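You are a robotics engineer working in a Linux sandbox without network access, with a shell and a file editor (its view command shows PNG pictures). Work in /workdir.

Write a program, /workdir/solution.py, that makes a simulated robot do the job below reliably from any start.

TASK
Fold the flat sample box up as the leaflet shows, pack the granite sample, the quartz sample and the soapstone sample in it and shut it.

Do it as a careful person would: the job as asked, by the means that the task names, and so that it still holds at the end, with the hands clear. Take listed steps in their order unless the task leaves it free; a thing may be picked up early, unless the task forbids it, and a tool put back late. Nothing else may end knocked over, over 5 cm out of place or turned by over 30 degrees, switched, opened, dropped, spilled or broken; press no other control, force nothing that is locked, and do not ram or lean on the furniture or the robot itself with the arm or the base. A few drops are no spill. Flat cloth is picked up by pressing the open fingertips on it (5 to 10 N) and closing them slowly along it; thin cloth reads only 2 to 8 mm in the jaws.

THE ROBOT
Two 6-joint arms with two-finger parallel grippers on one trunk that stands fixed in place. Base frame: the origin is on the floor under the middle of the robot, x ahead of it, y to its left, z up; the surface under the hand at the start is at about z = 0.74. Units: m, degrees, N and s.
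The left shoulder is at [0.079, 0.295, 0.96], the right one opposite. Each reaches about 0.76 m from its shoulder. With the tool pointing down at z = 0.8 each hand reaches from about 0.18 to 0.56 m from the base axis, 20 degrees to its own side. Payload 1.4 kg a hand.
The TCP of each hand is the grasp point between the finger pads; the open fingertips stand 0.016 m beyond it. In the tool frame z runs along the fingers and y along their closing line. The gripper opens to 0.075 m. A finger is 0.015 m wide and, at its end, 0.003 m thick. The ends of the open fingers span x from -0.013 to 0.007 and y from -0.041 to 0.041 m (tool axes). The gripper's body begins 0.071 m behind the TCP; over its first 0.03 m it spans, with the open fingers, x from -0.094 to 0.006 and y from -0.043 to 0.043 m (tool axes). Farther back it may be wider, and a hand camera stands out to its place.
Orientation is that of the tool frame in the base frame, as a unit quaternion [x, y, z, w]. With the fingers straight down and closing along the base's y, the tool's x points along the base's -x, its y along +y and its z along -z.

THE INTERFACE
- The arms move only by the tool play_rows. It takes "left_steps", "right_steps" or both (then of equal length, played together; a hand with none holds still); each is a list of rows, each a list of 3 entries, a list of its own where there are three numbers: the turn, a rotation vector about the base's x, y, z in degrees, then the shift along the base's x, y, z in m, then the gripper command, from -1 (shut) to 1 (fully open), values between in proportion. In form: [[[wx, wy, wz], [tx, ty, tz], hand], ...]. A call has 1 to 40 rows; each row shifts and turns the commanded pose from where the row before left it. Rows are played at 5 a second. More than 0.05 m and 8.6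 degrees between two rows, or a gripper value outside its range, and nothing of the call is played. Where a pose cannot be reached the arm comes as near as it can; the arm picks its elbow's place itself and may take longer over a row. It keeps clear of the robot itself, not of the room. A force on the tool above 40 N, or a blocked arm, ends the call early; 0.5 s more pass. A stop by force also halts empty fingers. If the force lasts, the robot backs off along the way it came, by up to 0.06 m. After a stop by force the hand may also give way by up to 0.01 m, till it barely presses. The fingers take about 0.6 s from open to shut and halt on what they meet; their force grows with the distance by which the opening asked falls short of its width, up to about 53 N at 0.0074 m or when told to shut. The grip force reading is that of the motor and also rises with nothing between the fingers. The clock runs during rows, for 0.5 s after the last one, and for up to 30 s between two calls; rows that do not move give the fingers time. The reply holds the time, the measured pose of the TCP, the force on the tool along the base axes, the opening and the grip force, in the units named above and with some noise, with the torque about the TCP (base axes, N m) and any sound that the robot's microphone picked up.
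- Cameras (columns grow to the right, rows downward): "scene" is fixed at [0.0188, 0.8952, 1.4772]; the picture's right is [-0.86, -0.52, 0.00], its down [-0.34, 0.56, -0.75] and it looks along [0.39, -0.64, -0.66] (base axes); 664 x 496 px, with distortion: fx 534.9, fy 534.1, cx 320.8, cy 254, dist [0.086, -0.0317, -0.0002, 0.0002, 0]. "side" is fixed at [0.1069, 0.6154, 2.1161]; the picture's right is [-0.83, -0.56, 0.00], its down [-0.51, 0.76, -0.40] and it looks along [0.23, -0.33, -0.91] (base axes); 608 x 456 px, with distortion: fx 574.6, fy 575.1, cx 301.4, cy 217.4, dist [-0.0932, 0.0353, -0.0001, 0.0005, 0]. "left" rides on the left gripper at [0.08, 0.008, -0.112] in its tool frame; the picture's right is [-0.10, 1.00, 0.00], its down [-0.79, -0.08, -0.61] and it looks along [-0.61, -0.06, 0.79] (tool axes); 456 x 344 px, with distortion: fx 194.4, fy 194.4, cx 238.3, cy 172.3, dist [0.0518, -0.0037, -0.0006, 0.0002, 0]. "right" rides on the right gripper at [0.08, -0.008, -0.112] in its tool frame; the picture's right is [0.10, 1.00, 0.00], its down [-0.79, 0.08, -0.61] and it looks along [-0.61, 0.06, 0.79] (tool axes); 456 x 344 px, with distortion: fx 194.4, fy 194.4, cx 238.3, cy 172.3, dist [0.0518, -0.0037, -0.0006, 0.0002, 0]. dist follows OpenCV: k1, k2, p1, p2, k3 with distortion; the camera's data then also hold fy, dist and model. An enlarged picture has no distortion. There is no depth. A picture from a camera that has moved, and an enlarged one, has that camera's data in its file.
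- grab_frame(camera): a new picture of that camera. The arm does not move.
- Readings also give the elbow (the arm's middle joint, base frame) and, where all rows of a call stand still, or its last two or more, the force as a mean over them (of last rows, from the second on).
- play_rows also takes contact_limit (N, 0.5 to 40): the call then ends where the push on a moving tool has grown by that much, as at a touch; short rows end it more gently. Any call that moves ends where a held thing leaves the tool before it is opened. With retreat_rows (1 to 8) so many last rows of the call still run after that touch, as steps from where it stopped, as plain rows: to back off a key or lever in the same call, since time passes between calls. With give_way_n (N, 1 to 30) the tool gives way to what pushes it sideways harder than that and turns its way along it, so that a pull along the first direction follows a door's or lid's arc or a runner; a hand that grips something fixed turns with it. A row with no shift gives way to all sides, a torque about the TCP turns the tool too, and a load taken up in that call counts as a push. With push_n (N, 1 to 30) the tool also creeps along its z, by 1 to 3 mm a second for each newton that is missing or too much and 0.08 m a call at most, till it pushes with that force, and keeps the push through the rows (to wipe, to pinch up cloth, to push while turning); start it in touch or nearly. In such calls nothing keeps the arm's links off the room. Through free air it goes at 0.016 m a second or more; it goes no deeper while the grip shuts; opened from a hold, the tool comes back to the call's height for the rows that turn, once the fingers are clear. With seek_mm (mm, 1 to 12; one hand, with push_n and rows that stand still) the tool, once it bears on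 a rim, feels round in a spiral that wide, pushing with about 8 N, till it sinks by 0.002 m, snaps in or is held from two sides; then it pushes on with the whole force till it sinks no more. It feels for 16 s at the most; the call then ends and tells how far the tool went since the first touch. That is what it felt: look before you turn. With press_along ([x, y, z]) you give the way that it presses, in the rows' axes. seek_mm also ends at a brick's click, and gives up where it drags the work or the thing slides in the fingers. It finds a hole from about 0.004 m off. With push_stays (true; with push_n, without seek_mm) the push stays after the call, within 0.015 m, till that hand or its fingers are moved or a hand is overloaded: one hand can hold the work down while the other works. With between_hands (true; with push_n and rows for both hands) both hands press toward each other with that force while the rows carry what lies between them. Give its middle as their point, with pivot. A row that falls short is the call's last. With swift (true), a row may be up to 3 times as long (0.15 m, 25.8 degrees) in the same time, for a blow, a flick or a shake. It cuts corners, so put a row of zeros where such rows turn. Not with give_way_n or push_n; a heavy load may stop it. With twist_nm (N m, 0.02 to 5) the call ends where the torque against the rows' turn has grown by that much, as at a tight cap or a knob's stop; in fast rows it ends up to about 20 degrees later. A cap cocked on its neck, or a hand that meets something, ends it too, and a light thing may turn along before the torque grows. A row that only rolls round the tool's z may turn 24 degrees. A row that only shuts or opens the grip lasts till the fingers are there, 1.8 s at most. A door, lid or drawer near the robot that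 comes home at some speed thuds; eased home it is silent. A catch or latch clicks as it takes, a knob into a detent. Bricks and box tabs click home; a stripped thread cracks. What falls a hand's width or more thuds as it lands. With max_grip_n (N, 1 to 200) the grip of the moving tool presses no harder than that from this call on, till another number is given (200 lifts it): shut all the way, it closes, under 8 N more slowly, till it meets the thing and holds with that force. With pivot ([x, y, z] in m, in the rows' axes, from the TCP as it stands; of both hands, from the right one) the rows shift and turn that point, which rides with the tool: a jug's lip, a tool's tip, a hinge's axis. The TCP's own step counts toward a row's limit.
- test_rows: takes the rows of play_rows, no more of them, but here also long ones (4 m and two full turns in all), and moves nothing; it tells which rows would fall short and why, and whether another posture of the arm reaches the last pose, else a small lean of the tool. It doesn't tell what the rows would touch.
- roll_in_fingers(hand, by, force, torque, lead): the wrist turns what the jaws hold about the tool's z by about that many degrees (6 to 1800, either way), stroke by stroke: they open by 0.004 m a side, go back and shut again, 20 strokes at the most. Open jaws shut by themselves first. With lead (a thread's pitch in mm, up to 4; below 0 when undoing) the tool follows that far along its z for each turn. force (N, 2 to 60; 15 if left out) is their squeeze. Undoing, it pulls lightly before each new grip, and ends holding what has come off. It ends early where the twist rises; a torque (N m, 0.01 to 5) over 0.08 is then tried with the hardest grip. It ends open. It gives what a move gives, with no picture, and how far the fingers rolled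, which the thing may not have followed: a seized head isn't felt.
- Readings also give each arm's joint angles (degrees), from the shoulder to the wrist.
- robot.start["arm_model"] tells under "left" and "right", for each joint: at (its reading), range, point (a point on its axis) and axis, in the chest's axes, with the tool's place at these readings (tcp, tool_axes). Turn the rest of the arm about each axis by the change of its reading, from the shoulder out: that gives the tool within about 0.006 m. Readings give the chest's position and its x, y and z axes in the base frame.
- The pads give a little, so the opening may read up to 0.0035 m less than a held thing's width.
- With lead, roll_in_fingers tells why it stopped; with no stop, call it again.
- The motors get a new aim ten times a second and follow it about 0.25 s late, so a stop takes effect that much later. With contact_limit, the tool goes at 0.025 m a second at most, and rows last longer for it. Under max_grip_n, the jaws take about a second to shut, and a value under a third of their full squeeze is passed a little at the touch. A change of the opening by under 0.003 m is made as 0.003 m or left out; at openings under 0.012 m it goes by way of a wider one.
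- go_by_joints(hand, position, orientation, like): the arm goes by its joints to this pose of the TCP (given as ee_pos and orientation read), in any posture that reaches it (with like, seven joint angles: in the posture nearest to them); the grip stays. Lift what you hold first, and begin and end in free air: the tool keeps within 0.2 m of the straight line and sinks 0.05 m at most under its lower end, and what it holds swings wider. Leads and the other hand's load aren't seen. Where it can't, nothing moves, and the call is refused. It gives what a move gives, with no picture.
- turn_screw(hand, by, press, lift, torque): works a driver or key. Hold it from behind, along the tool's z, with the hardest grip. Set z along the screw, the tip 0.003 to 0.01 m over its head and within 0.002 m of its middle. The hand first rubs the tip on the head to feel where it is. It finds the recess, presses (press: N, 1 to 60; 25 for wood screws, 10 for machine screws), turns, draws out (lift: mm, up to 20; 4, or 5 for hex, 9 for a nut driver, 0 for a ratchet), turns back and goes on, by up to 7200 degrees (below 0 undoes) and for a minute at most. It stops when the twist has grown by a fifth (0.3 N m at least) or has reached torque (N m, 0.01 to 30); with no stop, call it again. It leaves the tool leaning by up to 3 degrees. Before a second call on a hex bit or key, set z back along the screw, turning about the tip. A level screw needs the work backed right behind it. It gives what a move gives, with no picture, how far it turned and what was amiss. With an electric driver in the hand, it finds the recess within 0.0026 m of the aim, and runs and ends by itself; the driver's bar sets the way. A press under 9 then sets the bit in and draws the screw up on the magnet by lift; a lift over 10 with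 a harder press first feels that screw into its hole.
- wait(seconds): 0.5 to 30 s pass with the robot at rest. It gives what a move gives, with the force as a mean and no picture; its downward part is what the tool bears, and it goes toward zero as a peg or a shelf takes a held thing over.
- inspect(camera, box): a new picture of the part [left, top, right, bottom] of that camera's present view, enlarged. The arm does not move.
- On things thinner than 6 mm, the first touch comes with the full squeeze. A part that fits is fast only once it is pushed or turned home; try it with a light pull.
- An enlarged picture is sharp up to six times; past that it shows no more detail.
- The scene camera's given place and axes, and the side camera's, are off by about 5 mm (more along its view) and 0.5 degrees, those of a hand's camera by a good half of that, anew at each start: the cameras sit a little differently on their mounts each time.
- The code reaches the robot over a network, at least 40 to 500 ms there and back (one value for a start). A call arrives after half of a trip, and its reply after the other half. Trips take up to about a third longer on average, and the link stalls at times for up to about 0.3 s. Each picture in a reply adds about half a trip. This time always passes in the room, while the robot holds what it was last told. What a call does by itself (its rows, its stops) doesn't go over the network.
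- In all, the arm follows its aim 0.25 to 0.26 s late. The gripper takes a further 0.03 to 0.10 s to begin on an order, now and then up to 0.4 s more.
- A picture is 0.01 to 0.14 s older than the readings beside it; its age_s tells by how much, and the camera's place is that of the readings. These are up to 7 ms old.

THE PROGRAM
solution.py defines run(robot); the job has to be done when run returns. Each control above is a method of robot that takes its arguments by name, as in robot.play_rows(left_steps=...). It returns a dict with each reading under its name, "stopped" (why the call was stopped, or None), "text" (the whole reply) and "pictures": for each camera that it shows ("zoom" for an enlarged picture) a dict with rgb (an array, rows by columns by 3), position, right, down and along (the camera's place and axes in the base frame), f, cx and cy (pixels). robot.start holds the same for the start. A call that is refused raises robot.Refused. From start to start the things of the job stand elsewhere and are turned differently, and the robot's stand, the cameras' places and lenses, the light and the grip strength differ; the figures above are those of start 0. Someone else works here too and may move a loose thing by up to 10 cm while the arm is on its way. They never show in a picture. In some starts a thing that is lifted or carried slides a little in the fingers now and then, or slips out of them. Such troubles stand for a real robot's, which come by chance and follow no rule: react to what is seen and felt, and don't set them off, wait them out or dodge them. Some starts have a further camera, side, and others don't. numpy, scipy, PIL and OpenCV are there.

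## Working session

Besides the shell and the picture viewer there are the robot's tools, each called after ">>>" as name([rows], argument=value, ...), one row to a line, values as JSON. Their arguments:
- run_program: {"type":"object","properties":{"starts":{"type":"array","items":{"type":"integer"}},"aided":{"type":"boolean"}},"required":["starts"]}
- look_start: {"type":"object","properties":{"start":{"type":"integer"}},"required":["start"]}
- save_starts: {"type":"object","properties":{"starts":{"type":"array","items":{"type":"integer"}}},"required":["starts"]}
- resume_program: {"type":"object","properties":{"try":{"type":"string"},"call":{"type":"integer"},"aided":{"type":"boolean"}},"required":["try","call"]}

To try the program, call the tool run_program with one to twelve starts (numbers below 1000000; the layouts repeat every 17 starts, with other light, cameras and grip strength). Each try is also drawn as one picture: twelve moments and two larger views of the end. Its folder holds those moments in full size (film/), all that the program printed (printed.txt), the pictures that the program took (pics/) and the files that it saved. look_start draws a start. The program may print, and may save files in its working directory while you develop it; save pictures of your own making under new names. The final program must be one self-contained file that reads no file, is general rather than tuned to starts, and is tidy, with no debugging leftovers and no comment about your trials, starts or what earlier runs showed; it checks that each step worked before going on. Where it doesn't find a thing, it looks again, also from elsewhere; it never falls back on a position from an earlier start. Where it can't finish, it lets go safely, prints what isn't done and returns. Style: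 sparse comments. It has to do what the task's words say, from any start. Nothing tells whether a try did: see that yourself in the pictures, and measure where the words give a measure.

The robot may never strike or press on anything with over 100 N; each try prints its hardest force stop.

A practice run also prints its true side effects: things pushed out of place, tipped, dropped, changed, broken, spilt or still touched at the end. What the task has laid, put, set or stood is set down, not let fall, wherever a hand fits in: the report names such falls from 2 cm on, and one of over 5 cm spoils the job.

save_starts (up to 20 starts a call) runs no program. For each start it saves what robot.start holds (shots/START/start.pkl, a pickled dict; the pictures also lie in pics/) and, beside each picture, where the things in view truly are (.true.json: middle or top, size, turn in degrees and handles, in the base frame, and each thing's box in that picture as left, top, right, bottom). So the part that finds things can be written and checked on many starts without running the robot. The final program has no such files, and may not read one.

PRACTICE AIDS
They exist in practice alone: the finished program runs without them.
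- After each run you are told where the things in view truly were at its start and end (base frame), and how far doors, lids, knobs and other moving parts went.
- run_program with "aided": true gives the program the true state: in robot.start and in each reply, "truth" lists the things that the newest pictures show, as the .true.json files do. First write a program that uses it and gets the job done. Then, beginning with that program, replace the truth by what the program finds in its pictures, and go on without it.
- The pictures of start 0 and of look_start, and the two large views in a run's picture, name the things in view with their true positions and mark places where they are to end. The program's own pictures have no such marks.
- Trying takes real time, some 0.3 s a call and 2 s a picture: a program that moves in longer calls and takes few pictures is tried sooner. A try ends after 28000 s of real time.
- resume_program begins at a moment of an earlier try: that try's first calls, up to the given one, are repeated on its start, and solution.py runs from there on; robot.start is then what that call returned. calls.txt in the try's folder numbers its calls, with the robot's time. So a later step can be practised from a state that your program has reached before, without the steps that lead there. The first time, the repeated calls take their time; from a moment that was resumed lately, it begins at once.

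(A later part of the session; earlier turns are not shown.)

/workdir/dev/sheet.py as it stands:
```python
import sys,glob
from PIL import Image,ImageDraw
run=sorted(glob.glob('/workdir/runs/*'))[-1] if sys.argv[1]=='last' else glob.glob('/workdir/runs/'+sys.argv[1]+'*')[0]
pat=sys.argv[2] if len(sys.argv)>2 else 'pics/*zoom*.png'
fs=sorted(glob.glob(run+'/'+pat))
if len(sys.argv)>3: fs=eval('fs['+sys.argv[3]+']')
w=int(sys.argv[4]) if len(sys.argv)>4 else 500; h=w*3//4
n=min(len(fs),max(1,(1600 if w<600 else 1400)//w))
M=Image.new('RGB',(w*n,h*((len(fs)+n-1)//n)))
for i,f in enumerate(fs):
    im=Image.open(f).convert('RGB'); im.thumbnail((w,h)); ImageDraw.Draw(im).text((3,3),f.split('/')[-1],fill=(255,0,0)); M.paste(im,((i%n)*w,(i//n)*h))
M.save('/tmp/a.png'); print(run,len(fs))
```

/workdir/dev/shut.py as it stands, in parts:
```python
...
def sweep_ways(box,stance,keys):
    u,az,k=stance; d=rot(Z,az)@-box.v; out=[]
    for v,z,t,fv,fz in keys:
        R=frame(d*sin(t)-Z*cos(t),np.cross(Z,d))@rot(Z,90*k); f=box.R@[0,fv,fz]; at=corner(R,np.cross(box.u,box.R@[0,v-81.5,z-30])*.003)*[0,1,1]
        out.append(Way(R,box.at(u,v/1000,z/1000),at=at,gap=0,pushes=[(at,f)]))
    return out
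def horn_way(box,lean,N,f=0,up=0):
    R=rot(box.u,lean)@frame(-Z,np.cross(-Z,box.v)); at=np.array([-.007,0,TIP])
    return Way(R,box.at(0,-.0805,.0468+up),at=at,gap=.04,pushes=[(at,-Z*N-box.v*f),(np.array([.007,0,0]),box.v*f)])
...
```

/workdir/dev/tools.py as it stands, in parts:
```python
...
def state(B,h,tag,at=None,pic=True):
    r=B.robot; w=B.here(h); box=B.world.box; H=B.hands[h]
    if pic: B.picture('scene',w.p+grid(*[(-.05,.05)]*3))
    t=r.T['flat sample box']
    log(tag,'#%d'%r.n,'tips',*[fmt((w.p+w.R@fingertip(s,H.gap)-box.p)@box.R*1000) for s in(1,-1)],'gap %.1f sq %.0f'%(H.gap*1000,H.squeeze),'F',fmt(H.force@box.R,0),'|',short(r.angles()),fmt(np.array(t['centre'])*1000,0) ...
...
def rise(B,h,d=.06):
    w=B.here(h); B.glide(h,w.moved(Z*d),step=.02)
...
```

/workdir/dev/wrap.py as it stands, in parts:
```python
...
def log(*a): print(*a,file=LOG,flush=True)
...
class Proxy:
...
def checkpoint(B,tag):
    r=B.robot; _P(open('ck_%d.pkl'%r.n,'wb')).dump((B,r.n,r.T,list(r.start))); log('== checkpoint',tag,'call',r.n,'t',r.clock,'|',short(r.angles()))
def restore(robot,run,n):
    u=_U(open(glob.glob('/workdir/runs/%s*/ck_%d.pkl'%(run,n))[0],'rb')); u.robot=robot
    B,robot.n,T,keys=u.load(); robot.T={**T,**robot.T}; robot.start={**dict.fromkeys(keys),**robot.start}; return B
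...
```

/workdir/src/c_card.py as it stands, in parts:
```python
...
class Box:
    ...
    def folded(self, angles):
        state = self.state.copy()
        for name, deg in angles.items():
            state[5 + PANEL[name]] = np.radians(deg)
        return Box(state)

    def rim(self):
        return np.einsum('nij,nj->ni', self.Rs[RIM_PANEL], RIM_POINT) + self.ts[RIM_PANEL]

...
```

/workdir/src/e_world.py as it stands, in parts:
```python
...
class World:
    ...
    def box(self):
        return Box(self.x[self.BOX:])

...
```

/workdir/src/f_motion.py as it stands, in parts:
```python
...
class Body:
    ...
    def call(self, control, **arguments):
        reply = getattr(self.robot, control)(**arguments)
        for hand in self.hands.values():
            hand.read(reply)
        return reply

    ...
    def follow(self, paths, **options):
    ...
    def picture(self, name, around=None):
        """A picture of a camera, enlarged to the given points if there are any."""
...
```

>>> resume_program(try="052_start5", call=705, aided=true)

```text
start 5: the program ran to its end; ended at 1173 s after 40 calls; force stops 0; side effects: sample box front is still touched; sample box roll is still touched; sample box lid is still touched; picture: runs/054_start5/film.png
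truly, at the start (base frame, m): flat sample box middle [0.427, 0.203, 0.741], turned -82.0 degrees; granite sample middle [0.448, -0.008, 0.764], turned -106.0 degrees; flat sample box inside top [0.429, 0.203, 0.743], turned -82.0 degrees; quartz sample middle [0.424, -0.082, 0.764], turned -111.0 degrees; soapstone sample middle [0.4, -0.157, 0.764], turned -107.0 degrees; stone sample board middle [0.424, -0.082, 0.747], turned -108.0 degrees; flat sample box wall top middle [0.3, 0.186, 0.741], turned to -0.0 degrees (shut 90.0, open 0.0); flat sample box inner wall middle [0.276, 0.182, 0.741], turned to 0.0 degrees (shut 90.0, open 0.0); flat sample box front wall middle [0.325, 0.189, 0.741], turned to -0.0 degrees (shut 90.0, open 0.0); flat sample box right front ear middle [0.339, 0.072, 0.741], turned to -0.0 degrees (shut 90.0, open 0.0); flat sample box right side middle [0.443, 0.086, 0.741], turned to 0.0 degrees (shut 90.0, open 0.0); flat sample box left front ear middle [0.307, 0.306, 0.741], turned to -0.0 degrees (shut 90.0, open 0.0); flat sample box left side middle [0.411, 0.32, 0.741], turned to 0.0 degrees (shut 90.0, open 0.0); flat sample box back wall middle [0.53, 0.217, 0.741], turned to -0.0 degrees (shut 90.0, open 0.0); flat sample box right back ear middle [0.545, 0.1, 0.741], turned to 0.0 degrees (shut 90.0, open 0.0); flat sample box left back ear middle [0.513, 0.334, 0.741], turned to 0.0 degrees (shut 90.0, open 0.0)
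truly, at the end (base frame, m): flat sample box middle [0.397, 0.368, 0.741], turned -173.0 degrees; granite sample middle [0.396, 0.355, 0.753], turned 8.0 degrees; flat sample box inside top [0.398, 0.366, 0.743], turned -173.0 degrees; quartz sample middle [0.343, 0.346, 0.753], turned 8.0 degrees; soapstone sample middle [0.45, 0.366, 0.753], turned 8.0 degrees; flat sample box wall top middle [0.387, 0.445, 0.784], turned to 92.2 degrees (shut 90.0, open 0.0); flat sample box lid flap middle [0.387, 0.444, 0.825], turned to 55.9 degrees (shut 90.0, open 0.0); flat sample box lid middle [0.398, 0.359, 0.81], turned to 70.1 degrees (shut 90.0, open 0.0); flat sample box front wall middle [0.387, 0.449, 0.763], turned to 89.3 degrees (shut 90.0, open 0.0); flat sample box inner wall middle [0.388, 0.442, 0.763], turned to 86.8 degrees (shut 90.0, open 0.0); flat sample box right lid wing middle [0.308, 0.355, 0.795], turned to 97.2 degrees (shut 90.0, open 0.0); flat sample box right front ear middle [0.318, 0.436, 0.763], turned to 89.5 degrees (shut 90.0, open 0.0); flat sample box right side middle [0.301, 0.355, 0.763], turned to 89.4 degrees (shut 90.0, open 0.0); flat sample box back wall middle [0.408, 0.287, 0.763], turned to 90.7 degrees (shut 90.0, open 0.0); flat sample box right back ear middle [0.336, 0.281, 0.763], turned to 91.8 degrees (shut 90.0, open 0.0); flat sample box left lid wing middle [0.488, 0.379, 0.795], turned to 92.0 degrees (shut 90.0, open 0.0)
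truly, parts that move: flat sample box wall top turns from 90 (shut) to 0 (open) degrees: -0 at the start, -0 to 92.2 on the way, 92.2 at the end; flat sample box inner wall turns from 90 (shut) to 0 (open) degrees: 0 at the start, 0 to 86.8 on the way, 86.8 at the end; flat sample box front wall turns from 90 (shut) to 0 (open) degrees: -0 at the start, -0 to 89.3 on the way, 89.3 at the end; flat sample box right front ear turns from 90 (shut) to 0 (open) degrees: -0 at the start, -0 to 89.5 on the way, 89.5 at the end; flat sample box right side turns from 90 (shut) to 0 (open) degrees: 0 at the start, 0 to 89.4 on the way, 89.4 at the end; flat sample box left front ear turns from 90 (shut) to 0 (open) degrees: -0 at the start, -0 to -0 on the way, -0 at the end; flat sample box left side turns from 90 (shut) to 0 (open) degrees: 0 at the start, 0 to 91.7 on the way, 91.6 at the end; flat sample box back wall turns from 90 (shut) to 0 (open) degrees: -0 at the start, -0 to 90.7 on the way, 90.7 at the end
```

```bash
cd /workdir; ./lg 200 s | tail -40; python3 dev/sheet.py last 'pics/*zoom*.png' '-4:' 400
```

```text
best 0.67 left (0, -15, 1)
look  ['left'] 0.54 box err [0.4 -4.3] yaw -0.1 flap=56 left=92 lw=92 right=89 rw=97
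pinched #712 tips [-7.6 280.3 16.3] [-7.6 282.4 15.2] gap 2.3 sq 29 F [-1 -0 1] | flap=63 left=92 lw=92 right=89 rw=97 [401 366 741] -173.0 0
swing 0 miss [0.2 3.5 1.1] gap 2.3/0.0 sq 29 extra [0.0 0.0 0.0] back=12 lid=10 flap=60 lw=92 rw=97
swing 5 miss [-3.4 2.6 4.3] gap 2.3/0.0 sq 29 extra [0.1 0.2 0.1] back=29 lid=13 flap=58 lw=92 rw=97
swing 10 miss [-6.4 1.3 5.2] gap 2.3/0.0 sq 29 extra [0.0 0.2 0.5] back=49 lid=13 flap=53 lw=92 rw=97
swing 15 miss [-2.1 -0.1 4.8] gap 2.3/0.0 sq 28 extra [-0.1 0.1 0.9] back=70 lid=11 flap=47 lw=92 rw=97
swing 20 miss [-1.9 -2.9 3.7] gap 2.3/0.0 sq 28 extra [-0.0 -0.1 1.5] back=89 lid=10 flap=43 lw=92 rw=97
up #718 tips [-2.3 44.3 198.4] [-2.3 45.8 200.2] gap 2.3 sq 28 F [2 4 -3] | back=89 lid=10 flap=43 left=92 lw=92 right=89 rw=97 [398 368 742] -172.0 0
let go #723 tips [16.5 162.1 192.7] [16.3 200.5 205.2] gap 40.4 sq 0 F [1 1 -1] | back=40 flap=56 left=92 lw=92 right=89 rw=97 [397 368 741] -173.0 0
look  ['scene', 'side', 'left'] 0.57 box err [-0.5 -0.6] yaw -0.0 back=38 flap=56 left=92 lw=93 right=88 rw=96
== checkpoint raised call 727 t 1144.7 | back=40 flap=56 left=92 lw=92 right=89 rw=97
best -0.20 right (0.02, -15, -1)
look  ['right', 'left'] 0.45 box err [-0.7 0.6] yaw -0.0 back=38 flap=56 left=92 lw=93 right=88 rw=96
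over 0 miss [1.5 0.8 -7.0] gap 0.0/0.0 sq 40 extra [0.0 0.0 0.0] back=51 lid=1 flap=57 lw=92 rw=97
over 2 miss [-2.0 2.2 1.4] gap 0.0/0.0 sq 40 extra [-0.7 -1.0 -0.8] back=58 lid=2 flap=56 lw=92 rw=97
over 4 miss [-1.0 1.2 -0.5] gap 0.0/0.0 sq 40 extra [-0.3 -0.2 -0.3] back=68 lid=2 flap=56 lw=92 rw=97
over 6 miss [-3.3 3.4 -3.1] gap 0.0/0.0 sq 40 extra [-0.3 -0.0 -0.3] back=83 lid=3 flap=56 lw=92 rw=97
over 8 miss [-0.8 -0.4 -1.9] gap 0.0/0.0 sq 40 extra [-0.6 -0.2 -0.5] back=91 lid=11 flap=56 lw=92 rw=97
over 10 miss [8.2 -8.5 4.7] gap 0.0/0.0 sq 40 extra [-1.3 -1.2 -1.1] back=91 lid=33 flap=56 lw=92 rw=97
over 12 miss [3.0 -4.6 6.9] gap 0.0/0.0 sq 40 extra [-1.1 -1.8 -1.2] back=91 lid=59 flap=56 lw=92 rw=97
over 14 miss [-4.0 0.5 5.2] gap 0.0/0.0 sq 40 extra [-0.7 -1.5 -0.7] back=91 lid=67 flap=56 lw=92 rw=97
over 16 miss [-3.6 1.9 2.7] gap 0.0/0.0 sq 40 extra [-0.6 -1.1 -0.4] back=91 lid=70 flap=56 lw=92 rw=97
horn #745 tips [18.9 -78.6 51.5] [-21.4 -79.7 50.8] gap 40.3 sq 0 F [-1 -1 20] | back=91 lid=70 flap=56 left=92 lw=92 right=89 rw=97 [397 368 741] -173.0 0
== checkpoint over (0.02, -15, -1) [ 0.3028  0.3935 -0.084 ] call 745 t 1172.6 | back=91 lid=70 flap=56 left=92 lw=92 right=89 rw=97
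/workdir/runs/054_start5 4
```

View /tmp/a.png

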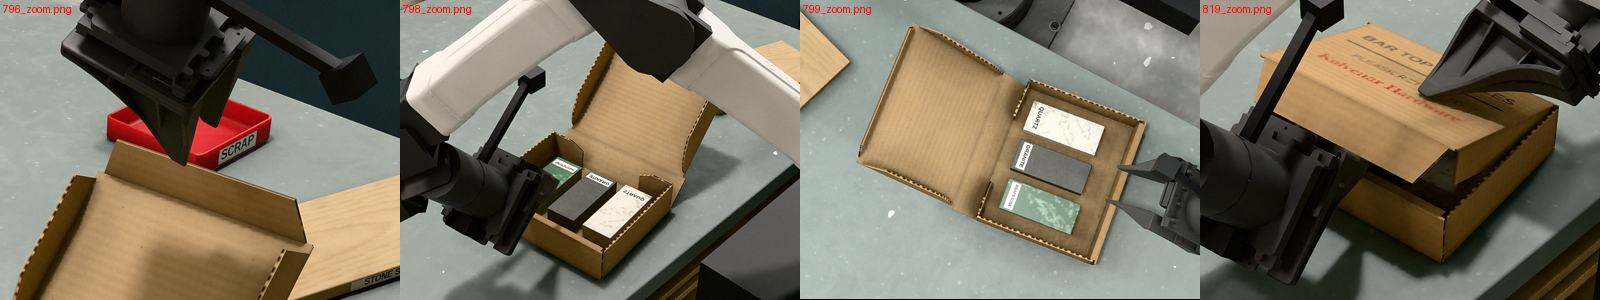

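```bash
cd /workdir; cat >> dev/shut.py <<'EOF'
def tuck(B,s,e):
    W=B.world; box=W.box
    for l,f in((32,2),(22,3.5),(12,5),(5,5)):
        B.follow({'left':[horn_way(box,l+5,18,f),horn_way(box,l,18,f)]}); state(B,'left','lean %d'%l,pic=l==5)
    for z,fz in((74,-3),(69,-4),(64,-5),(60,-5)):
        B.follow({'right':sweep_ways(box,s,[(-10,z,60,-2,fz)])}); state(B,'right','down %d'%z,pic=False)
    B.picture('scene',box.folded({'back':90,'lid':80}).rim())
    B.follow({'left':[horn_way(box,l,n,f) for l,n,f in((12,14,2),(22,10,0),(30,5,0),(35,0,0))]}); rise(B,'left',.05); state(B,'left','horn off',pic=False)
    for z,fz in((54,-5),(48,-6),(46.5,-12)):
        B.follow({'right':sweep_ways(box,s,[(-10,z,56,-1,fz)])}); state(B,'right','down %d'%z,pic=False)
    B.call('wait',seconds=3); B.hands['right'].trim*=0; rise(B,'right',.06); 
    for i in range(3): B.picture('scene',box.folded({'back':90,'lid':80}).rim()); state(B,'right','free',pic=False); B.call('wait',seconds=10)
    checkpoint(B,'shut')
EOF
cat dev/fold.py dev/shut.py - <<'EOF' | ./mk.sh
def run(robot):
    robot=Proxy(robot); B=restore(robot,'054',745); W=B.world
    try: tuck(B,(.02,-15,-1),0)
    except Exception: log(traceback.format_exc())
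EOF
```

```text
(no output)
```

>>> resume_program(try="054_start5", call=745, aided=true)

```text
start 5: the program ran to its end; ended at 1232 s after 23 calls; force stops 1, the hardest at 40 N; side effects: sample box flap is still touched; picture: runs/055_start5/film.png
truly, at the start (base frame, m): flat sample box middle [0.427, 0.203, 0.741], turned -82.0 degrees; granite sample middle [0.448, -0.008, 0.764], turned -106.0 degrees; flat sample box inside top [0.429, 0.203, 0.743], turned -82.0 degrees; quartz sample middle [0.424, -0.082, 0.764], turned -111.0 degrees; soapstone sample middle [0.4, -0.157, 0.764], turned -107.0 degrees; stone sample board middle [0.424, -0.082, 0.747], turned -108.0 degrees; flat sample box wall top middle [0.3, 0.186, 0.741], turned to -0.0 degrees (shut 90.0, open 0.0); flat sample box inner wall middle [0.276, 0.182, 0.741], turned to 0.0 degrees (shut 90.0, open 0.0); flat sample box front wall middle [0.325, 0.189, 0.741], turned to -0.0 degrees (shut 90.0, open 0.0); flat sample box right front ear middle [0.339, 0.072, 0.741], turned to -0.0 degrees (shut 90.0, open 0.0); flat sample box right side middle [0.443, 0.086, 0.741], turned to 0.0 degrees (shut 90.0, open 0.0); flat sample box left front ear middle [0.307, 0.306, 0.741], turned to -0.0 degrees (shut 90.0, open 0.0); flat sample box left side middle [0.411, 0.32, 0.741], turned to 0.0 degrees (shut 90.0, open 0.0); flat sample box back wall middle [0.53, 0.217, 0.741], turned to -0.0 degrees (shut 90.0, open 0.0); flat sample box right back ear middle [0.545, 0.1, 0.741], turned to 0.0 degrees (shut 90.0, open 0.0); flat sample box left back ear middle [0.513, 0.334, 0.741], turned to 0.0 degrees (shut 90.0, open 0.0)
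truly, at the end (base frame, m): flat sample box middle [0.397, 0.368, 0.741], turned -173.0 degrees; granite sample middle [0.396, 0.355, 0.753], turned 8.0 degrees; flat sample box inside top [0.398, 0.366, 0.743], turned -173.0 degrees; quartz sample middle [0.343, 0.346, 0.753], turned 8.0 degrees; soapstone sample middle [0.45, 0.367, 0.753], turned 8.0 degrees; flat sample box lid flap middle [0.387, 0.45, 0.816], turned to -0.9 degrees (shut 90.0, open 0.0); flat sample box wall top middle [0.387, 0.445, 0.784], turned to 92.3 degrees (shut 90.0, open 0.0); flat sample box lid middle [0.399, 0.358, 0.798], turned to 83.4 degrees (shut 90.0, open 0.0); flat sample box front wall middle [0.387, 0.449, 0.763], turned to 89.3 degrees (shut 90.0, open 0.0); flat sample box inner wall middle [0.388, 0.442, 0.763], turned to 86.8 degrees (shut 90.0, open 0.0); flat sample box right lid wing middle [0.308, 0.353, 0.783], turned to 96.5 degrees (shut 90.0, open 0.0); flat sample box right side middle [0.301, 0.355, 0.763], turned to 89.4 degrees (shut 90.0, open 0.0); flat sample box right back ear middle [0.336, 0.28, 0.763], turned to 89.2 degrees (shut 90.0, open 0.0); flat sample box back wall middle [0.408, 0.285, 0.763], turned to 86.0 degrees (shut 90.0, open 0.0); flat sample box left lid wing middle [0.488, 0.376, 0.783], turned to 91.9 degrees (shut 90.0, open 0.0); flat sample box left side middle [0.492, 0.38, 0.763], turned to 91.6 degrees (shut 90.0, open 0.0)
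truly, parts that move: flat sample box wall top turns from 90 (shut) to 0 (open) degrees: -0 at the start, -0 to 92.3 on the way, 92.3 at the end; flat sample box inner wall turns from 90 (shut) to 0 (open) degrees: 0 at the start, 0 to 86.9 on the way, 86.8 at the end; flat sample box front wall turns from 90 (shut) to 0 (open) degrees: -0 at the start, -0 to 89.3 on the way, 89.3 at the end; flat sample box right front ear turns from 90 (shut) to 0 (open) degrees: -0 at the start, -0 to 89.5 on the way, 89.5 at the end; flat sample box right side turns from 90 (shut) to 0 (open) degrees: 0 at the start, 0 to 89.4 on the way, 89.4 at the end; flat sample box left front ear turns from 90 (shut) to 0 (open) degrees: -0 at the start, -0 to -0 on the way, -0 at the end; flat sample box left side turns from 90 (shut) to 0 (open) degrees: 0 at the start, 0 to 91.7 on the way, 91.6 at the end; flat sample box back wall turns from 90 (shut) to 0 (open) degrees: -0 at the start, -0 to 90.7 on the way, 86 at the end
```

```bash
cd /workdir; ./lg 200 s | tail -40; python3 dev/sheet.py last 'pics/*zoom*.png' '-5:-1' 400
```

```text
lean 32 #746 tips [19.0 -78.6 50.2] [-21.3 -79.6 50.0] gap 40.4 sq 0 F [-3 -4 18] | back=91 lid=68 flap=64 left=92 lw=92 right=89 rw=97 [397 368 741] -173.0 0
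lean 22 #747 tips [18.7 -78.4 49.3] [-21.6 -79.5 49.4] gap 40.3 sq 0 F [-4 -4 19] | back=91 lid=66 flap=75 left=92 lw=92 right=89 rw=97 [397 368 741] -173.0 0
lean 12 #748 tips [18.1 -78.9 48.6] [-22.1 -79.8 48.8] gap 40.3 sq 0 F [-2 -3 20] | back=91 lid=65 flap=85 left=92 lw=92 right=89 rw=97 [397 368 741] -173.0 0
lean 5 #750 tips [17.6 -78.4 48.0] [-22.7 -79.2 48.5] gap 40.3 sq 0 F [-3 -2 19] | back=91 lid=65 flap=92 left=92 lw=92 right=89 rw=97 [397 368 741] -173.0 0
down 74 #751 tips [19.7 -17.6 91.1] [19.7 -17.6 91.1] gap 0.0 sq 40 F [-1 0 6] | back=91 lid=65 flap=92 left=92 lw=92 right=89 rw=97 [397 368 741] -173.0 0
down 69 #752 tips [19.3 -18.2 91.3] [19.3 -18.2 91.3] gap 0.0 sq 40 F [2 4 8] | back=90 lid=67 flap=93 left=92 lw=92 right=89 rw=97 [397 368 741] -173.0 0
down 64 #753 tips [19.7 -19.7 92.6] [19.7 -19.7 92.6] gap 0.0 sq 41 F [7 13 9] | back=91 lid=67 flap=94 left=92 lw=92 right=89 rw=97 [397 368 741] -173.0 0
down 60 #754 tips [19.9 -21.1 86.1] [19.9 -21.1 86.1] gap 0.0 sq 40 F [4 9 8] | back=91 lid=70 flap=98 left=92 lw=92 right=89 rw=97 [397 368 741] -173.0 0
horn off #757 tips [19.5 -96.2 79.7] [-20.8 -96.3 80.3] gap 40.3 sq 0 F [1 0 -4] | back=86 lid=80 flap=-8 left=92 lw=92 right=89 rw=97 [397 368 741] -173.0 0
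down 54 #758 tips [20.5 -19.8 68.2] [20.5 -19.8 68.2] gap 0.0 sq 40 F [-0 1 5] | back=86 lid=84 flap=-29 left=92 lw=92 right=89 rw=97 [397 368 741] -173.0 0
   #759 play_rows STOP stopped in row 1 (right hand): the force on the tool passed its limit at 40 N {}
down 48 #759 tips [22.1 -16.3 49.1] [22.1 -16.3 49.1] gap 0.0 sq 40 F [-2 -3 0] | back=88 lid=90 flap=-6 left=92 lw=92 right=89 rw=96 [397 368 741] -173.0 0
down 46 #760 tips [24.4 -18.6 60.3] [24.4 -18.6 60.3] gap 0.0 sq 40 F [2 1 16] | back=87 lid=93 flap=-25 left=92 lw=92 right=89 rw=96 [397 368 741] -173.0 0
free #763 tips [27.6 -13.6 106.2] [27.6 -13.6 106.2] gap 0.0 sq 40 F [3 7 -0] | back=86 lid=83 flap=-1 left=92 lw=92 right=89 rw=96 [397 368 741] -173.0 0
free #765 tips [27.9 -15.5 110.5] [27.9 -15.5 110.5] gap 0.0 sq 40 F [1 0 -2] | back=86 lid=83 flap=-1 left=92 lw=92 right=89 rw=96 [397 368 741] -173.0 0
free #767 tips [28.0 -16.1 112.6] [28.0 -16.1 112.6] gap 0.0 sq 40 F [-0 -0 -1] | back=86 lid=83 left=92 lw=92 right=89 rw=96 [397 368 741] -173.0 0
== checkpoint shut call 768 t 1231.8 | back=86 lid=83 left=92 lw=92 right=89 rw=96
/workdir/runs/055_start5 4
```

View /tmp/a.png

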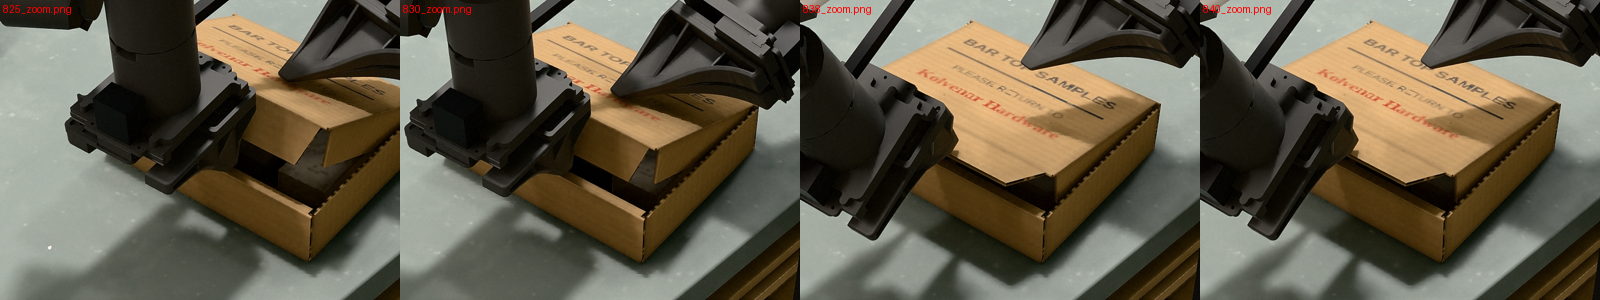

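```bash
cd /workdir; ls; ls src dev; cat src/a_geom.py src/b_arm.py src/c_card.py
```

```text
__pycache__
dev
lg
mk.sh
pics
runs
shots
solution.py
src
start0
dev:
cal.pkl
crease.py
curl.py
env.py
env2.py
fold.py
front.py
front2.py
lib0.py
lib1.py
lib2.py
lib3.py
lib4.py
off.py
pack0.py
sheet.py
shut.py
study.py
study2.py
tools.py
wrap.py

src:
a_geom.py
b_arm.py
c_card.py
d_vision.py
e_world.py
f_motion.py
g_plan.py
"""Fold the flat sample box, pack the three stone samples and shut it."""
import itertools

import cv2
import numpy as np
from scipy.spatial.distance import cdist
from scipy.spatial.transform import Rotation

X, Y, Z = np.eye(3)
TABLE = 0.74
SIDE = {'left': -1, 'right': 1}
OTHER = {'left': 'right', 'right': 'left'}


class Trouble(Exception):
    pass


def unit(v):
    v = np.asarray(v, float)
    return v / np.linalg.norm(v, axis=-1, keepdims=True)


def norm(v):
    return np.linalg.norm(v, axis=-1)


def sin(deg):
    return np.sin(np.radians(deg))


def cos(deg):
    return np.cos(np.radians(deg))


def wrap(deg, period=360):
    return (deg + period / 2) % period - period / 2


def rexp(v):
    x, y, z = v
    a = max(np.sqrt(x * x + y * y + z * z), 1e-9)
    K = np.array([[0, -z, y], [z, 0, -x], [-y, x, 0]]) / a
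    return np.eye(3) + np.sin(a) * K + (1 - np.cos(a)) * K @ K


def rlog(R):
    return Rotation.from_matrix(R).as_rotvec()


def rot(axis, deg):
    return rexp(unit(axis) * np.radians(deg))


def frame(z, y):
    z = unit(z)
    y = unit(y - z * (y @ z))
    return np.c_[np.cross(y, z), y, z]


def grid(*axes):
    return np.array(list(itertools.product(*axes)), float)


def inside(poly, P):
    a, b = poly, np.roll(poly, -1, 0)
    x, y = P[:, :1], P[:, 1:2]
    cut = a[:, 0] + (b[:, 0] - a[:, 0]) * (y - a[:, 1]) / (b[:, 1] - a[:, 1] + 1e-12)
    return (((a[:, 1] > y) != (b[:, 1] > y)) & (x < cut)).sum(1) % 2 == 1


DOWN = frame(-Z, Y)


# ---------------------------------------------------------------- arm model

SERVO = np.array([80., 80., 80., 10., 10., 10.])                # N m / rad
GEAR = np.radians([.12, .12, .12, .5, .5, .5])                  # rad / N m, unseen by the motors
PLAY = np.radians([.2, .04, .02, .05, .1, .05])
FRICTION = np.radians([.25, .78, .55, .43, .42, .41])
TIP = 0.016


def hand_blocks(opening):
    """Convex blocks of the gripper in the tool frame, eight corners each."""
    def block(*levels):
        return np.vstack([grid(xs, ys, [z]) for z, xs, ys in levels]) / 1000
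    g = opening * 500
    blocks = []
    for s in (1, -1):
        end = (16, (-7, 7), (s * g, s * (g + 3)))
        waist = (-12, (-30, 7), (s * g, s * (g + 7)))
        root = (-58, (-80, 7), (s * g, s * (g + 23)))
        rack = [(z, (-95, 7), (s * (g - 42), s * (g + 24))) for z in (-58, -72)]
        blocks += [block(end, waist), block(waist, root), block(*rack)]
    blocks.append(block(*[(z, (-94, 7), (-48, 48)) for z in (-71, -90)]))
    blocks.append(block(*[(z, (-74, -14), (-30, 30)) for z in (-90, -195)]))
    blocks.append(block((-92, (-14, 102), (-26, 26)), (-140, (-14, 102), (-26, 26))))
    return blocks


def finger_distance(Q, opening):
    """Rough distance of points in the tool frame from the fingers."""
    x, y, z = Q.T
    width, thickness = (np.interp(z, (-.058, -.012, TIP), size) for size in ((.08, .03, .007), (.023, .007, .003)))
    y = abs(y) - opening / 2
    return np.max([z - TIP, -.06 - z, x - .007, .7 * (-x - width), y - thickness, -y], 0)


def cloud(blocks, spacing=.03):
    points = []
    for b in blocks:
        sizes = [norm(b[4] - b[0]), norm(b[6] - b[4]), norm(b[5] - b[4])]
        w = grid(*[np.linspace(0, 1, int(s / spacing) + 2) for s in sizes])
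        w = w[((w == 0) | (w == 1)).any(1)]
        points.append(np.where(grid(*[(0, 1)] * 3)[None], w[:, None], 1 - w[:, None]).prod(2) @ b)
    return np.vstack(points)


SHUT_CLOUD = cloud(hand_blocks(0))
CLOUD_SPREAD = (cloud(hand_blocks(.05)) - SHUT_CLOUD) / .05


class Arm:
    """Base turn, three pitch joints, wrist yaw and roll."""
    HOME = np.radians([0, 0, 90, 0, 90, 0])

    def __init__(self, start, hand):
        model = start['arm_model'][hand]
        self.joints = [i for i, a in enumerate(model['axis']) if norm(a) > .5]
        chest, origin = np.array(start['chest axes']).T, np.array(start['chest position'])
        self.limits = np.radians(model['range'])[self.joints]
        self.zero = np.radians(model['at'])[self.joints]
        self.points = np.array(model['point'])[self.joints] @ chest.T + origin
        self.axes = unit(np.array(model['axis'])[self.joints]) @ chest.T
        self.p0, self.R0 = chest @ model['tcp'] + origin, chest @ np.array(model['tool_axes']).T
        p, R, P, A = self.chain(self.HOME)
        p[1] = P[:, 1] = P[0, 1]
        self.zero, self.p0, self.R0, self.points, self.axes = self.HOME, p, np.round(R), P, np.round(A)
        self.wrist = self.R0.T @ (np.array([P[4, 0], P[0, 1], P[3, 2]]) - p)
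        fore = P[3] - P[2]
        self.lengths = P[2, 2] - P[1, 2], norm(fore), P[4, 0] - P[3, 0]
        self.kink = np.arctan2(fore[2], fore[0])

    def chain(self, q):
        R, t, P, A = np.eye(3), np.zeros(3), [], []
        for p, a, d in zip(self.points, self.axes, q - self.zero):
            P.append(R @ p + t)
            A.append(R @ a)
            Q = rexp(a * d)
            t, R = R @ (p - Q @ p) + t, R @ Q
        return R @ self.p0 + t, R @ self.R0, np.array(P), np.array(A)

    def fk(self, q):
        return self.chain(q)[:2]

    def ik(self, p, R):
        """Joint angles and the margin (degrees) to the nearest limit, negative when out of reach."""
        l1, l2, l3 = self.lengths
        W, z = p + R @ self.wrist, R[:, 2]
        d = W - self.points[0]
        r = unit([d[0], d[1], 0])
        yaw = np.arcsin(np.clip(z[1] * r[0] - z[0] * r[1], -1, 1))
        pitch = (np.arctan2(-z[2], z @ r) + np.pi / 2) % (2 * np.pi) - np.pi / 2
        a = d @ r - (self.points[1, 0] - self.points[0, 0]) - l3 * np.cos(pitch)
        b = W[2] - self.points[1, 2] + l3 * np.sin(pitch)
        c = (a * a + b * b - l1 * l1 - l2 * l2) / (2 * l1 * l2)
        elbow = np.arccos(np.clip(c, -1, 1))
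        q2 = np.arctan2(a, b) - np.arctan2(l2 * np.sin(elbow), l1 + l2 * np.cos(elbow))
        q3 = elbow + self.kink
        n = r * np.sin(pitch) + Z * np.cos(pitch)
        roll = np.arctan2(n @ R[:, 1], -n @ R[:, 0])
        q = np.array([np.arctan2(r[1], r[0]) * self.axes[0, 2], q2, q3, pitch - q2 - q3 + np.pi / 2,
                      np.pi / 2 + yaw * self.axes[4, 2], roll * self.axes[5, 0]])
        margin = np.degrees(min((q - self.limits[:, 0]).min(), (self.limits[:, 1] - q).min(), (elbow - .25) / 2))
        return q, margin if c < 1 else min(margin, 100 * (.92 - c))

    def torque(self, q, pushes):
        """Joint torques for forces that the tool puts on the world, each at a point of the tool."""
        p, R, P, A = self.chain(q)
        return sum(((np.cross(p + R @ at - P, force) * A).sum(1) for at, force in pushes), np.zeros(6))

    def sag(self, q):
        p, R, P, A = self.chain(q)
        W = p + R @ self.wrist
        centres = np.array([P[0], (P[1] + P[2]) / 2, (P[2] + P[3]) / 2, (P[3] + P[4]) / 2, W, W + R @ [.01, 0, .07]])
        weights = np.array([0, 6, 10, 4.5, 4, 7.5])
        moments = np.cumsum((centres * weights[:, None])[::-1], 0)[::-1] - P * np.cumsum(weights[::-1])[::-1, None]
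        return GEAR * (moments[:, 0] * A[:, 1] - moments[:, 1] * A[:, 0])

    def link_blocks(self, q):
        p, R, P, A = self.chain(q)
        W = p + R @ self.wrist
        blocks = []
        for a, b, across, r in ((P[1], P[2], A[1], .045), (P[2], P[3], A[1], .042), (P[3], P[4], A[1], .036),
                                (W, W + A[4] * .09, A[1], .034)):
            e = frame(b - a, across)
            blocks.append(np.vstack([c + grid((-r, r), (-r, r), [0]) @ e.T for c in (a, b)]))
        return blocks

    def link_balls(self, q):
        p, R, P, A = self.chain(q)
        W, base = p + R @ self.wrist, np.r_[P[0, :2], .9]
        links = ((base, P[1], .06, 2), (P[1], P[2], .05, 6), (P[2], P[3], .045, 6), (P[3], P[4], .04, 3),
                 (W, W + A[4] * .07, .038, 3))
        return (np.vstack([np.linspace(a, b, n) for a, b, _, n in links]),
                np.concatenate([np.full(n, r) for _, _, r, n in links]))
# ---------------------------------------------------------------- the blank
# Box frame: u to the right, v toward the lid, origin under the middle of the floor panel.

THICK = 0.003


def cut_pattern():
    def both(half):
        return half + [(-u, v) for u, v in half[::-1]]
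    panels = {
        'floor': ('', (0, 0), (1, 0), both([(96.2, -81.5), (96.2, 81.5)])),
        'front': ('floor', (0, -81.5), (-1, 0), both([(97.7, -125.3), (97.7, -87), (96.2, -81.5)])),
        'top': ('front', (0, -125.3), (-1, 0), both([(93.5, -131.3), (93.5, -125.3)])),
        'inner': ('top', (0, -131.3), (-1, 0),
                  both([(35.5, -173), (38.6, -176), (68.2, -176), (71.3, -173), (90.3, -173), (93.5, -131.3)])),
        'back': ('floor', (0, 81.5), (1, 0), both([(96.2, 81.5), (96.2, 125)])),
        'lid': ('back', (0, 125), (1, 0), both([(92.4, 125), (92.4, 277)])),
        'flap': ('lid', (0, 277), (1, 0), both([(87.3, 277), (75, 311)]))}
    for name, s in SIDE.items():
        for part, parent, pivot, axis, outline in (
                ('', 'floor', (96.2, 0), (0, -s), [(96.2, -78.6), (139, -78.6), (139, 78.6), (96.2, 78.6)]),
                (' front ear', name, (118.5, -78.6), (-1, 0),
                 [(100, -134.3), (127, -134.3), (137, -115), (137, -78.6), (100, -78.6)]),
                (' back ear', name, (118.5, 78.6), (1, 0),
                 [(99.8, 78.6), (137, 78.6), (137, 108), (127, 127.7), (99.8, 127.7)]),
                (' wing', 'lid', (92.4, 205), (0, -s),
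                 [(92.4, 130.8), (99.5, 132.3), (105, 135.9), (112, 143.3), (119.4, 154.5), (126.4, 168),
                  (126.4, 256), (92.4, 270)])):
            panels[name + part] = parent, (s * pivot[0], pivot[1]), axis, [(s * u, v) for u, v in outline][::s]
    names = list(panels)
    parent, pivot, axis, outline = zip(*panels.values())
    return (names, [names.index(p) if p else -1 for p in parent], np.c_[np.array(pivot) / 1000, np.zeros(len(names))],
            np.c_[np.array(axis), np.zeros(len(names))], [np.array(o) / 1000 for o in outline])


NAMES, PARENT, PIVOT, AXIS, OUTLINE = cut_pattern()
PANEL = {name: i for i, name in enumerate(NAMES)}
SLOTS = [np.array([(s * 34.5, -78), (s * 34.5, -73), (s * 71.7, -73), (s * 71.7, -78)][::s]) / 1000 for s in (1, -1)]
LOW, HIGH = (np.array([np.r_[end(o, 0), 0] for o in OUTLINE]) for end in (np.min, np.max))
CARRIED_BY = np.eye(len(NAMES))
for _i in range(1, len(NAMES)):
    CARRIED_BY[_i] += CARRIED_BY[PARENT[_i]]


def rim_pieces(length=.011):
    """Short pieces of all panel borders: panel, middle, outward normal, half length, hinge (0 for a cut edge)."""
    pieces = []
    for i, outline in enumerate(OUTLINE):
        for poly in [outline] + (SLOTS if i == 0 else []):
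            for a, b in zip(poly, np.roll(poly, -1, 0)):
                span = norm(b - a)
                n, t = round(span / length), (b - a) / span
                for k in range(n):
                    p, out = a + (b - a) * (k + .5) / n, np.array([t[1], -t[0]])
                    mates = [max(i, j) for j in range(len(NAMES)) if (PARENT[j] == i or PARENT[i] == j)
                             and inside(OUTLINE[j], (p + out * .0005)[None])[0]]
                    pieces.append((i, np.r_[p, 0], np.r_[out, 0], .4 * span / n, max(mates, default=0)))
    return [np.array(column) for column in zip(*pieces)]


RIM_PANEL, RIM_POINT, RIM_NORMAL, RIM_HALF, RIM_HINGE = rim_pieces()


class Box:
    """The card in one state: position (3), tilt (2), yaw and the fold angles, in radians."""

    def __init__(self, state):
        self.state = np.array(state)
        self.p, self.yaw = self.state[:3], np.degrees(state[5])
        self.R = rexp([state[3], state[4], 0]) @ rexp(Z * state[5])
        self.u, self.v, self.up = self.R.T
        self.angle = dict(zip(NAMES[1:], np.degrees(state[6:])))
        Rs, ts = [self.R], [self.p + self.up * THICK / 2]
        for i in range(1, len(NAMES)):
            R, Q = Rs[PARENT[i]], rexp(AXIS[i] * state[5 + i])
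            Rs.append(R @ Q)
            ts.append(ts[PARENT[i]] + R @ (PIVOT[i] - Q @ PIVOT[i]))
        self.Rs, self.ts = np.array(Rs), np.array(ts)
        self.pivots = np.einsum('nij,nj->ni', self.Rs, PIVOT) + self.ts
        self.axes = np.einsum('nij,nj->ni', self.Rs, AXIS)

    def at(self, u, v, z=0.):
        return self.p + self.R @ [u, v, z]

    def on(self, name, u, v, z=0.):
        """A point of the flat pattern as its panel now stands."""
        return self.Rs[PANEL[name]] @ [u, v, z] + self.ts[PANEL[name]]

    def hinge(self, name):
        """Middle and axis of a crease, and the way its panel points when flat."""
        i = PANEL[name]
        return self.pivots[i], self.axes[i], np.cross(self.Rs[PARENT[i]][:, 2], self.axes[i])

    def folded(self, angles):
        state = self.state.copy()
        for name, deg in angles.items():
            state[5 + PANEL[name]] = np.radians(deg)
        return Box(state)

    def rim(self):
        return np.einsum('nij,nj->ni', self.Rs[RIM_PANEL], RIM_POINT) + self.ts[RIM_PANEL]

    def depth(self, eye, rays):
        """Distance along unit rays to the first panel that they meet."""
        nearest = np.full(len(rays), np.inf)
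        for R, t, outline in zip(self.Rs, self.ts, OUTLINE):
            e, d = (eye - t) @ R, rays @ R
            s = (np.sign(e[2]) * THICK / 2 - e[2]) / (d[:, 2] + 1e-12)
            flat = e[:2] + d[:, :2] * s[:, None]
            k = np.flatnonzero((s > 0) & (s < nearest) & (flat > outline.min(0)).all(1) & (flat < outline.max(0)).all(1))
            k = k[inside(outline, flat[k])]
            nearest[k] = s[k]
        return nearest

    def distance(self, P, skip=()):
        """Distances from the points to the card."""
        keep = [i for i, name in enumerate(NAMES) if name not in skip]
        Q = (P - self.ts[keep, None]) @ self.Rs[keep]
        beside = np.maximum(np.maximum(LOW[keep, None] - Q, Q - HIGH[keep, None]), 0)
        return np.sqrt((beside ** 2).sum(2).min(0)) - THICK / 2
```

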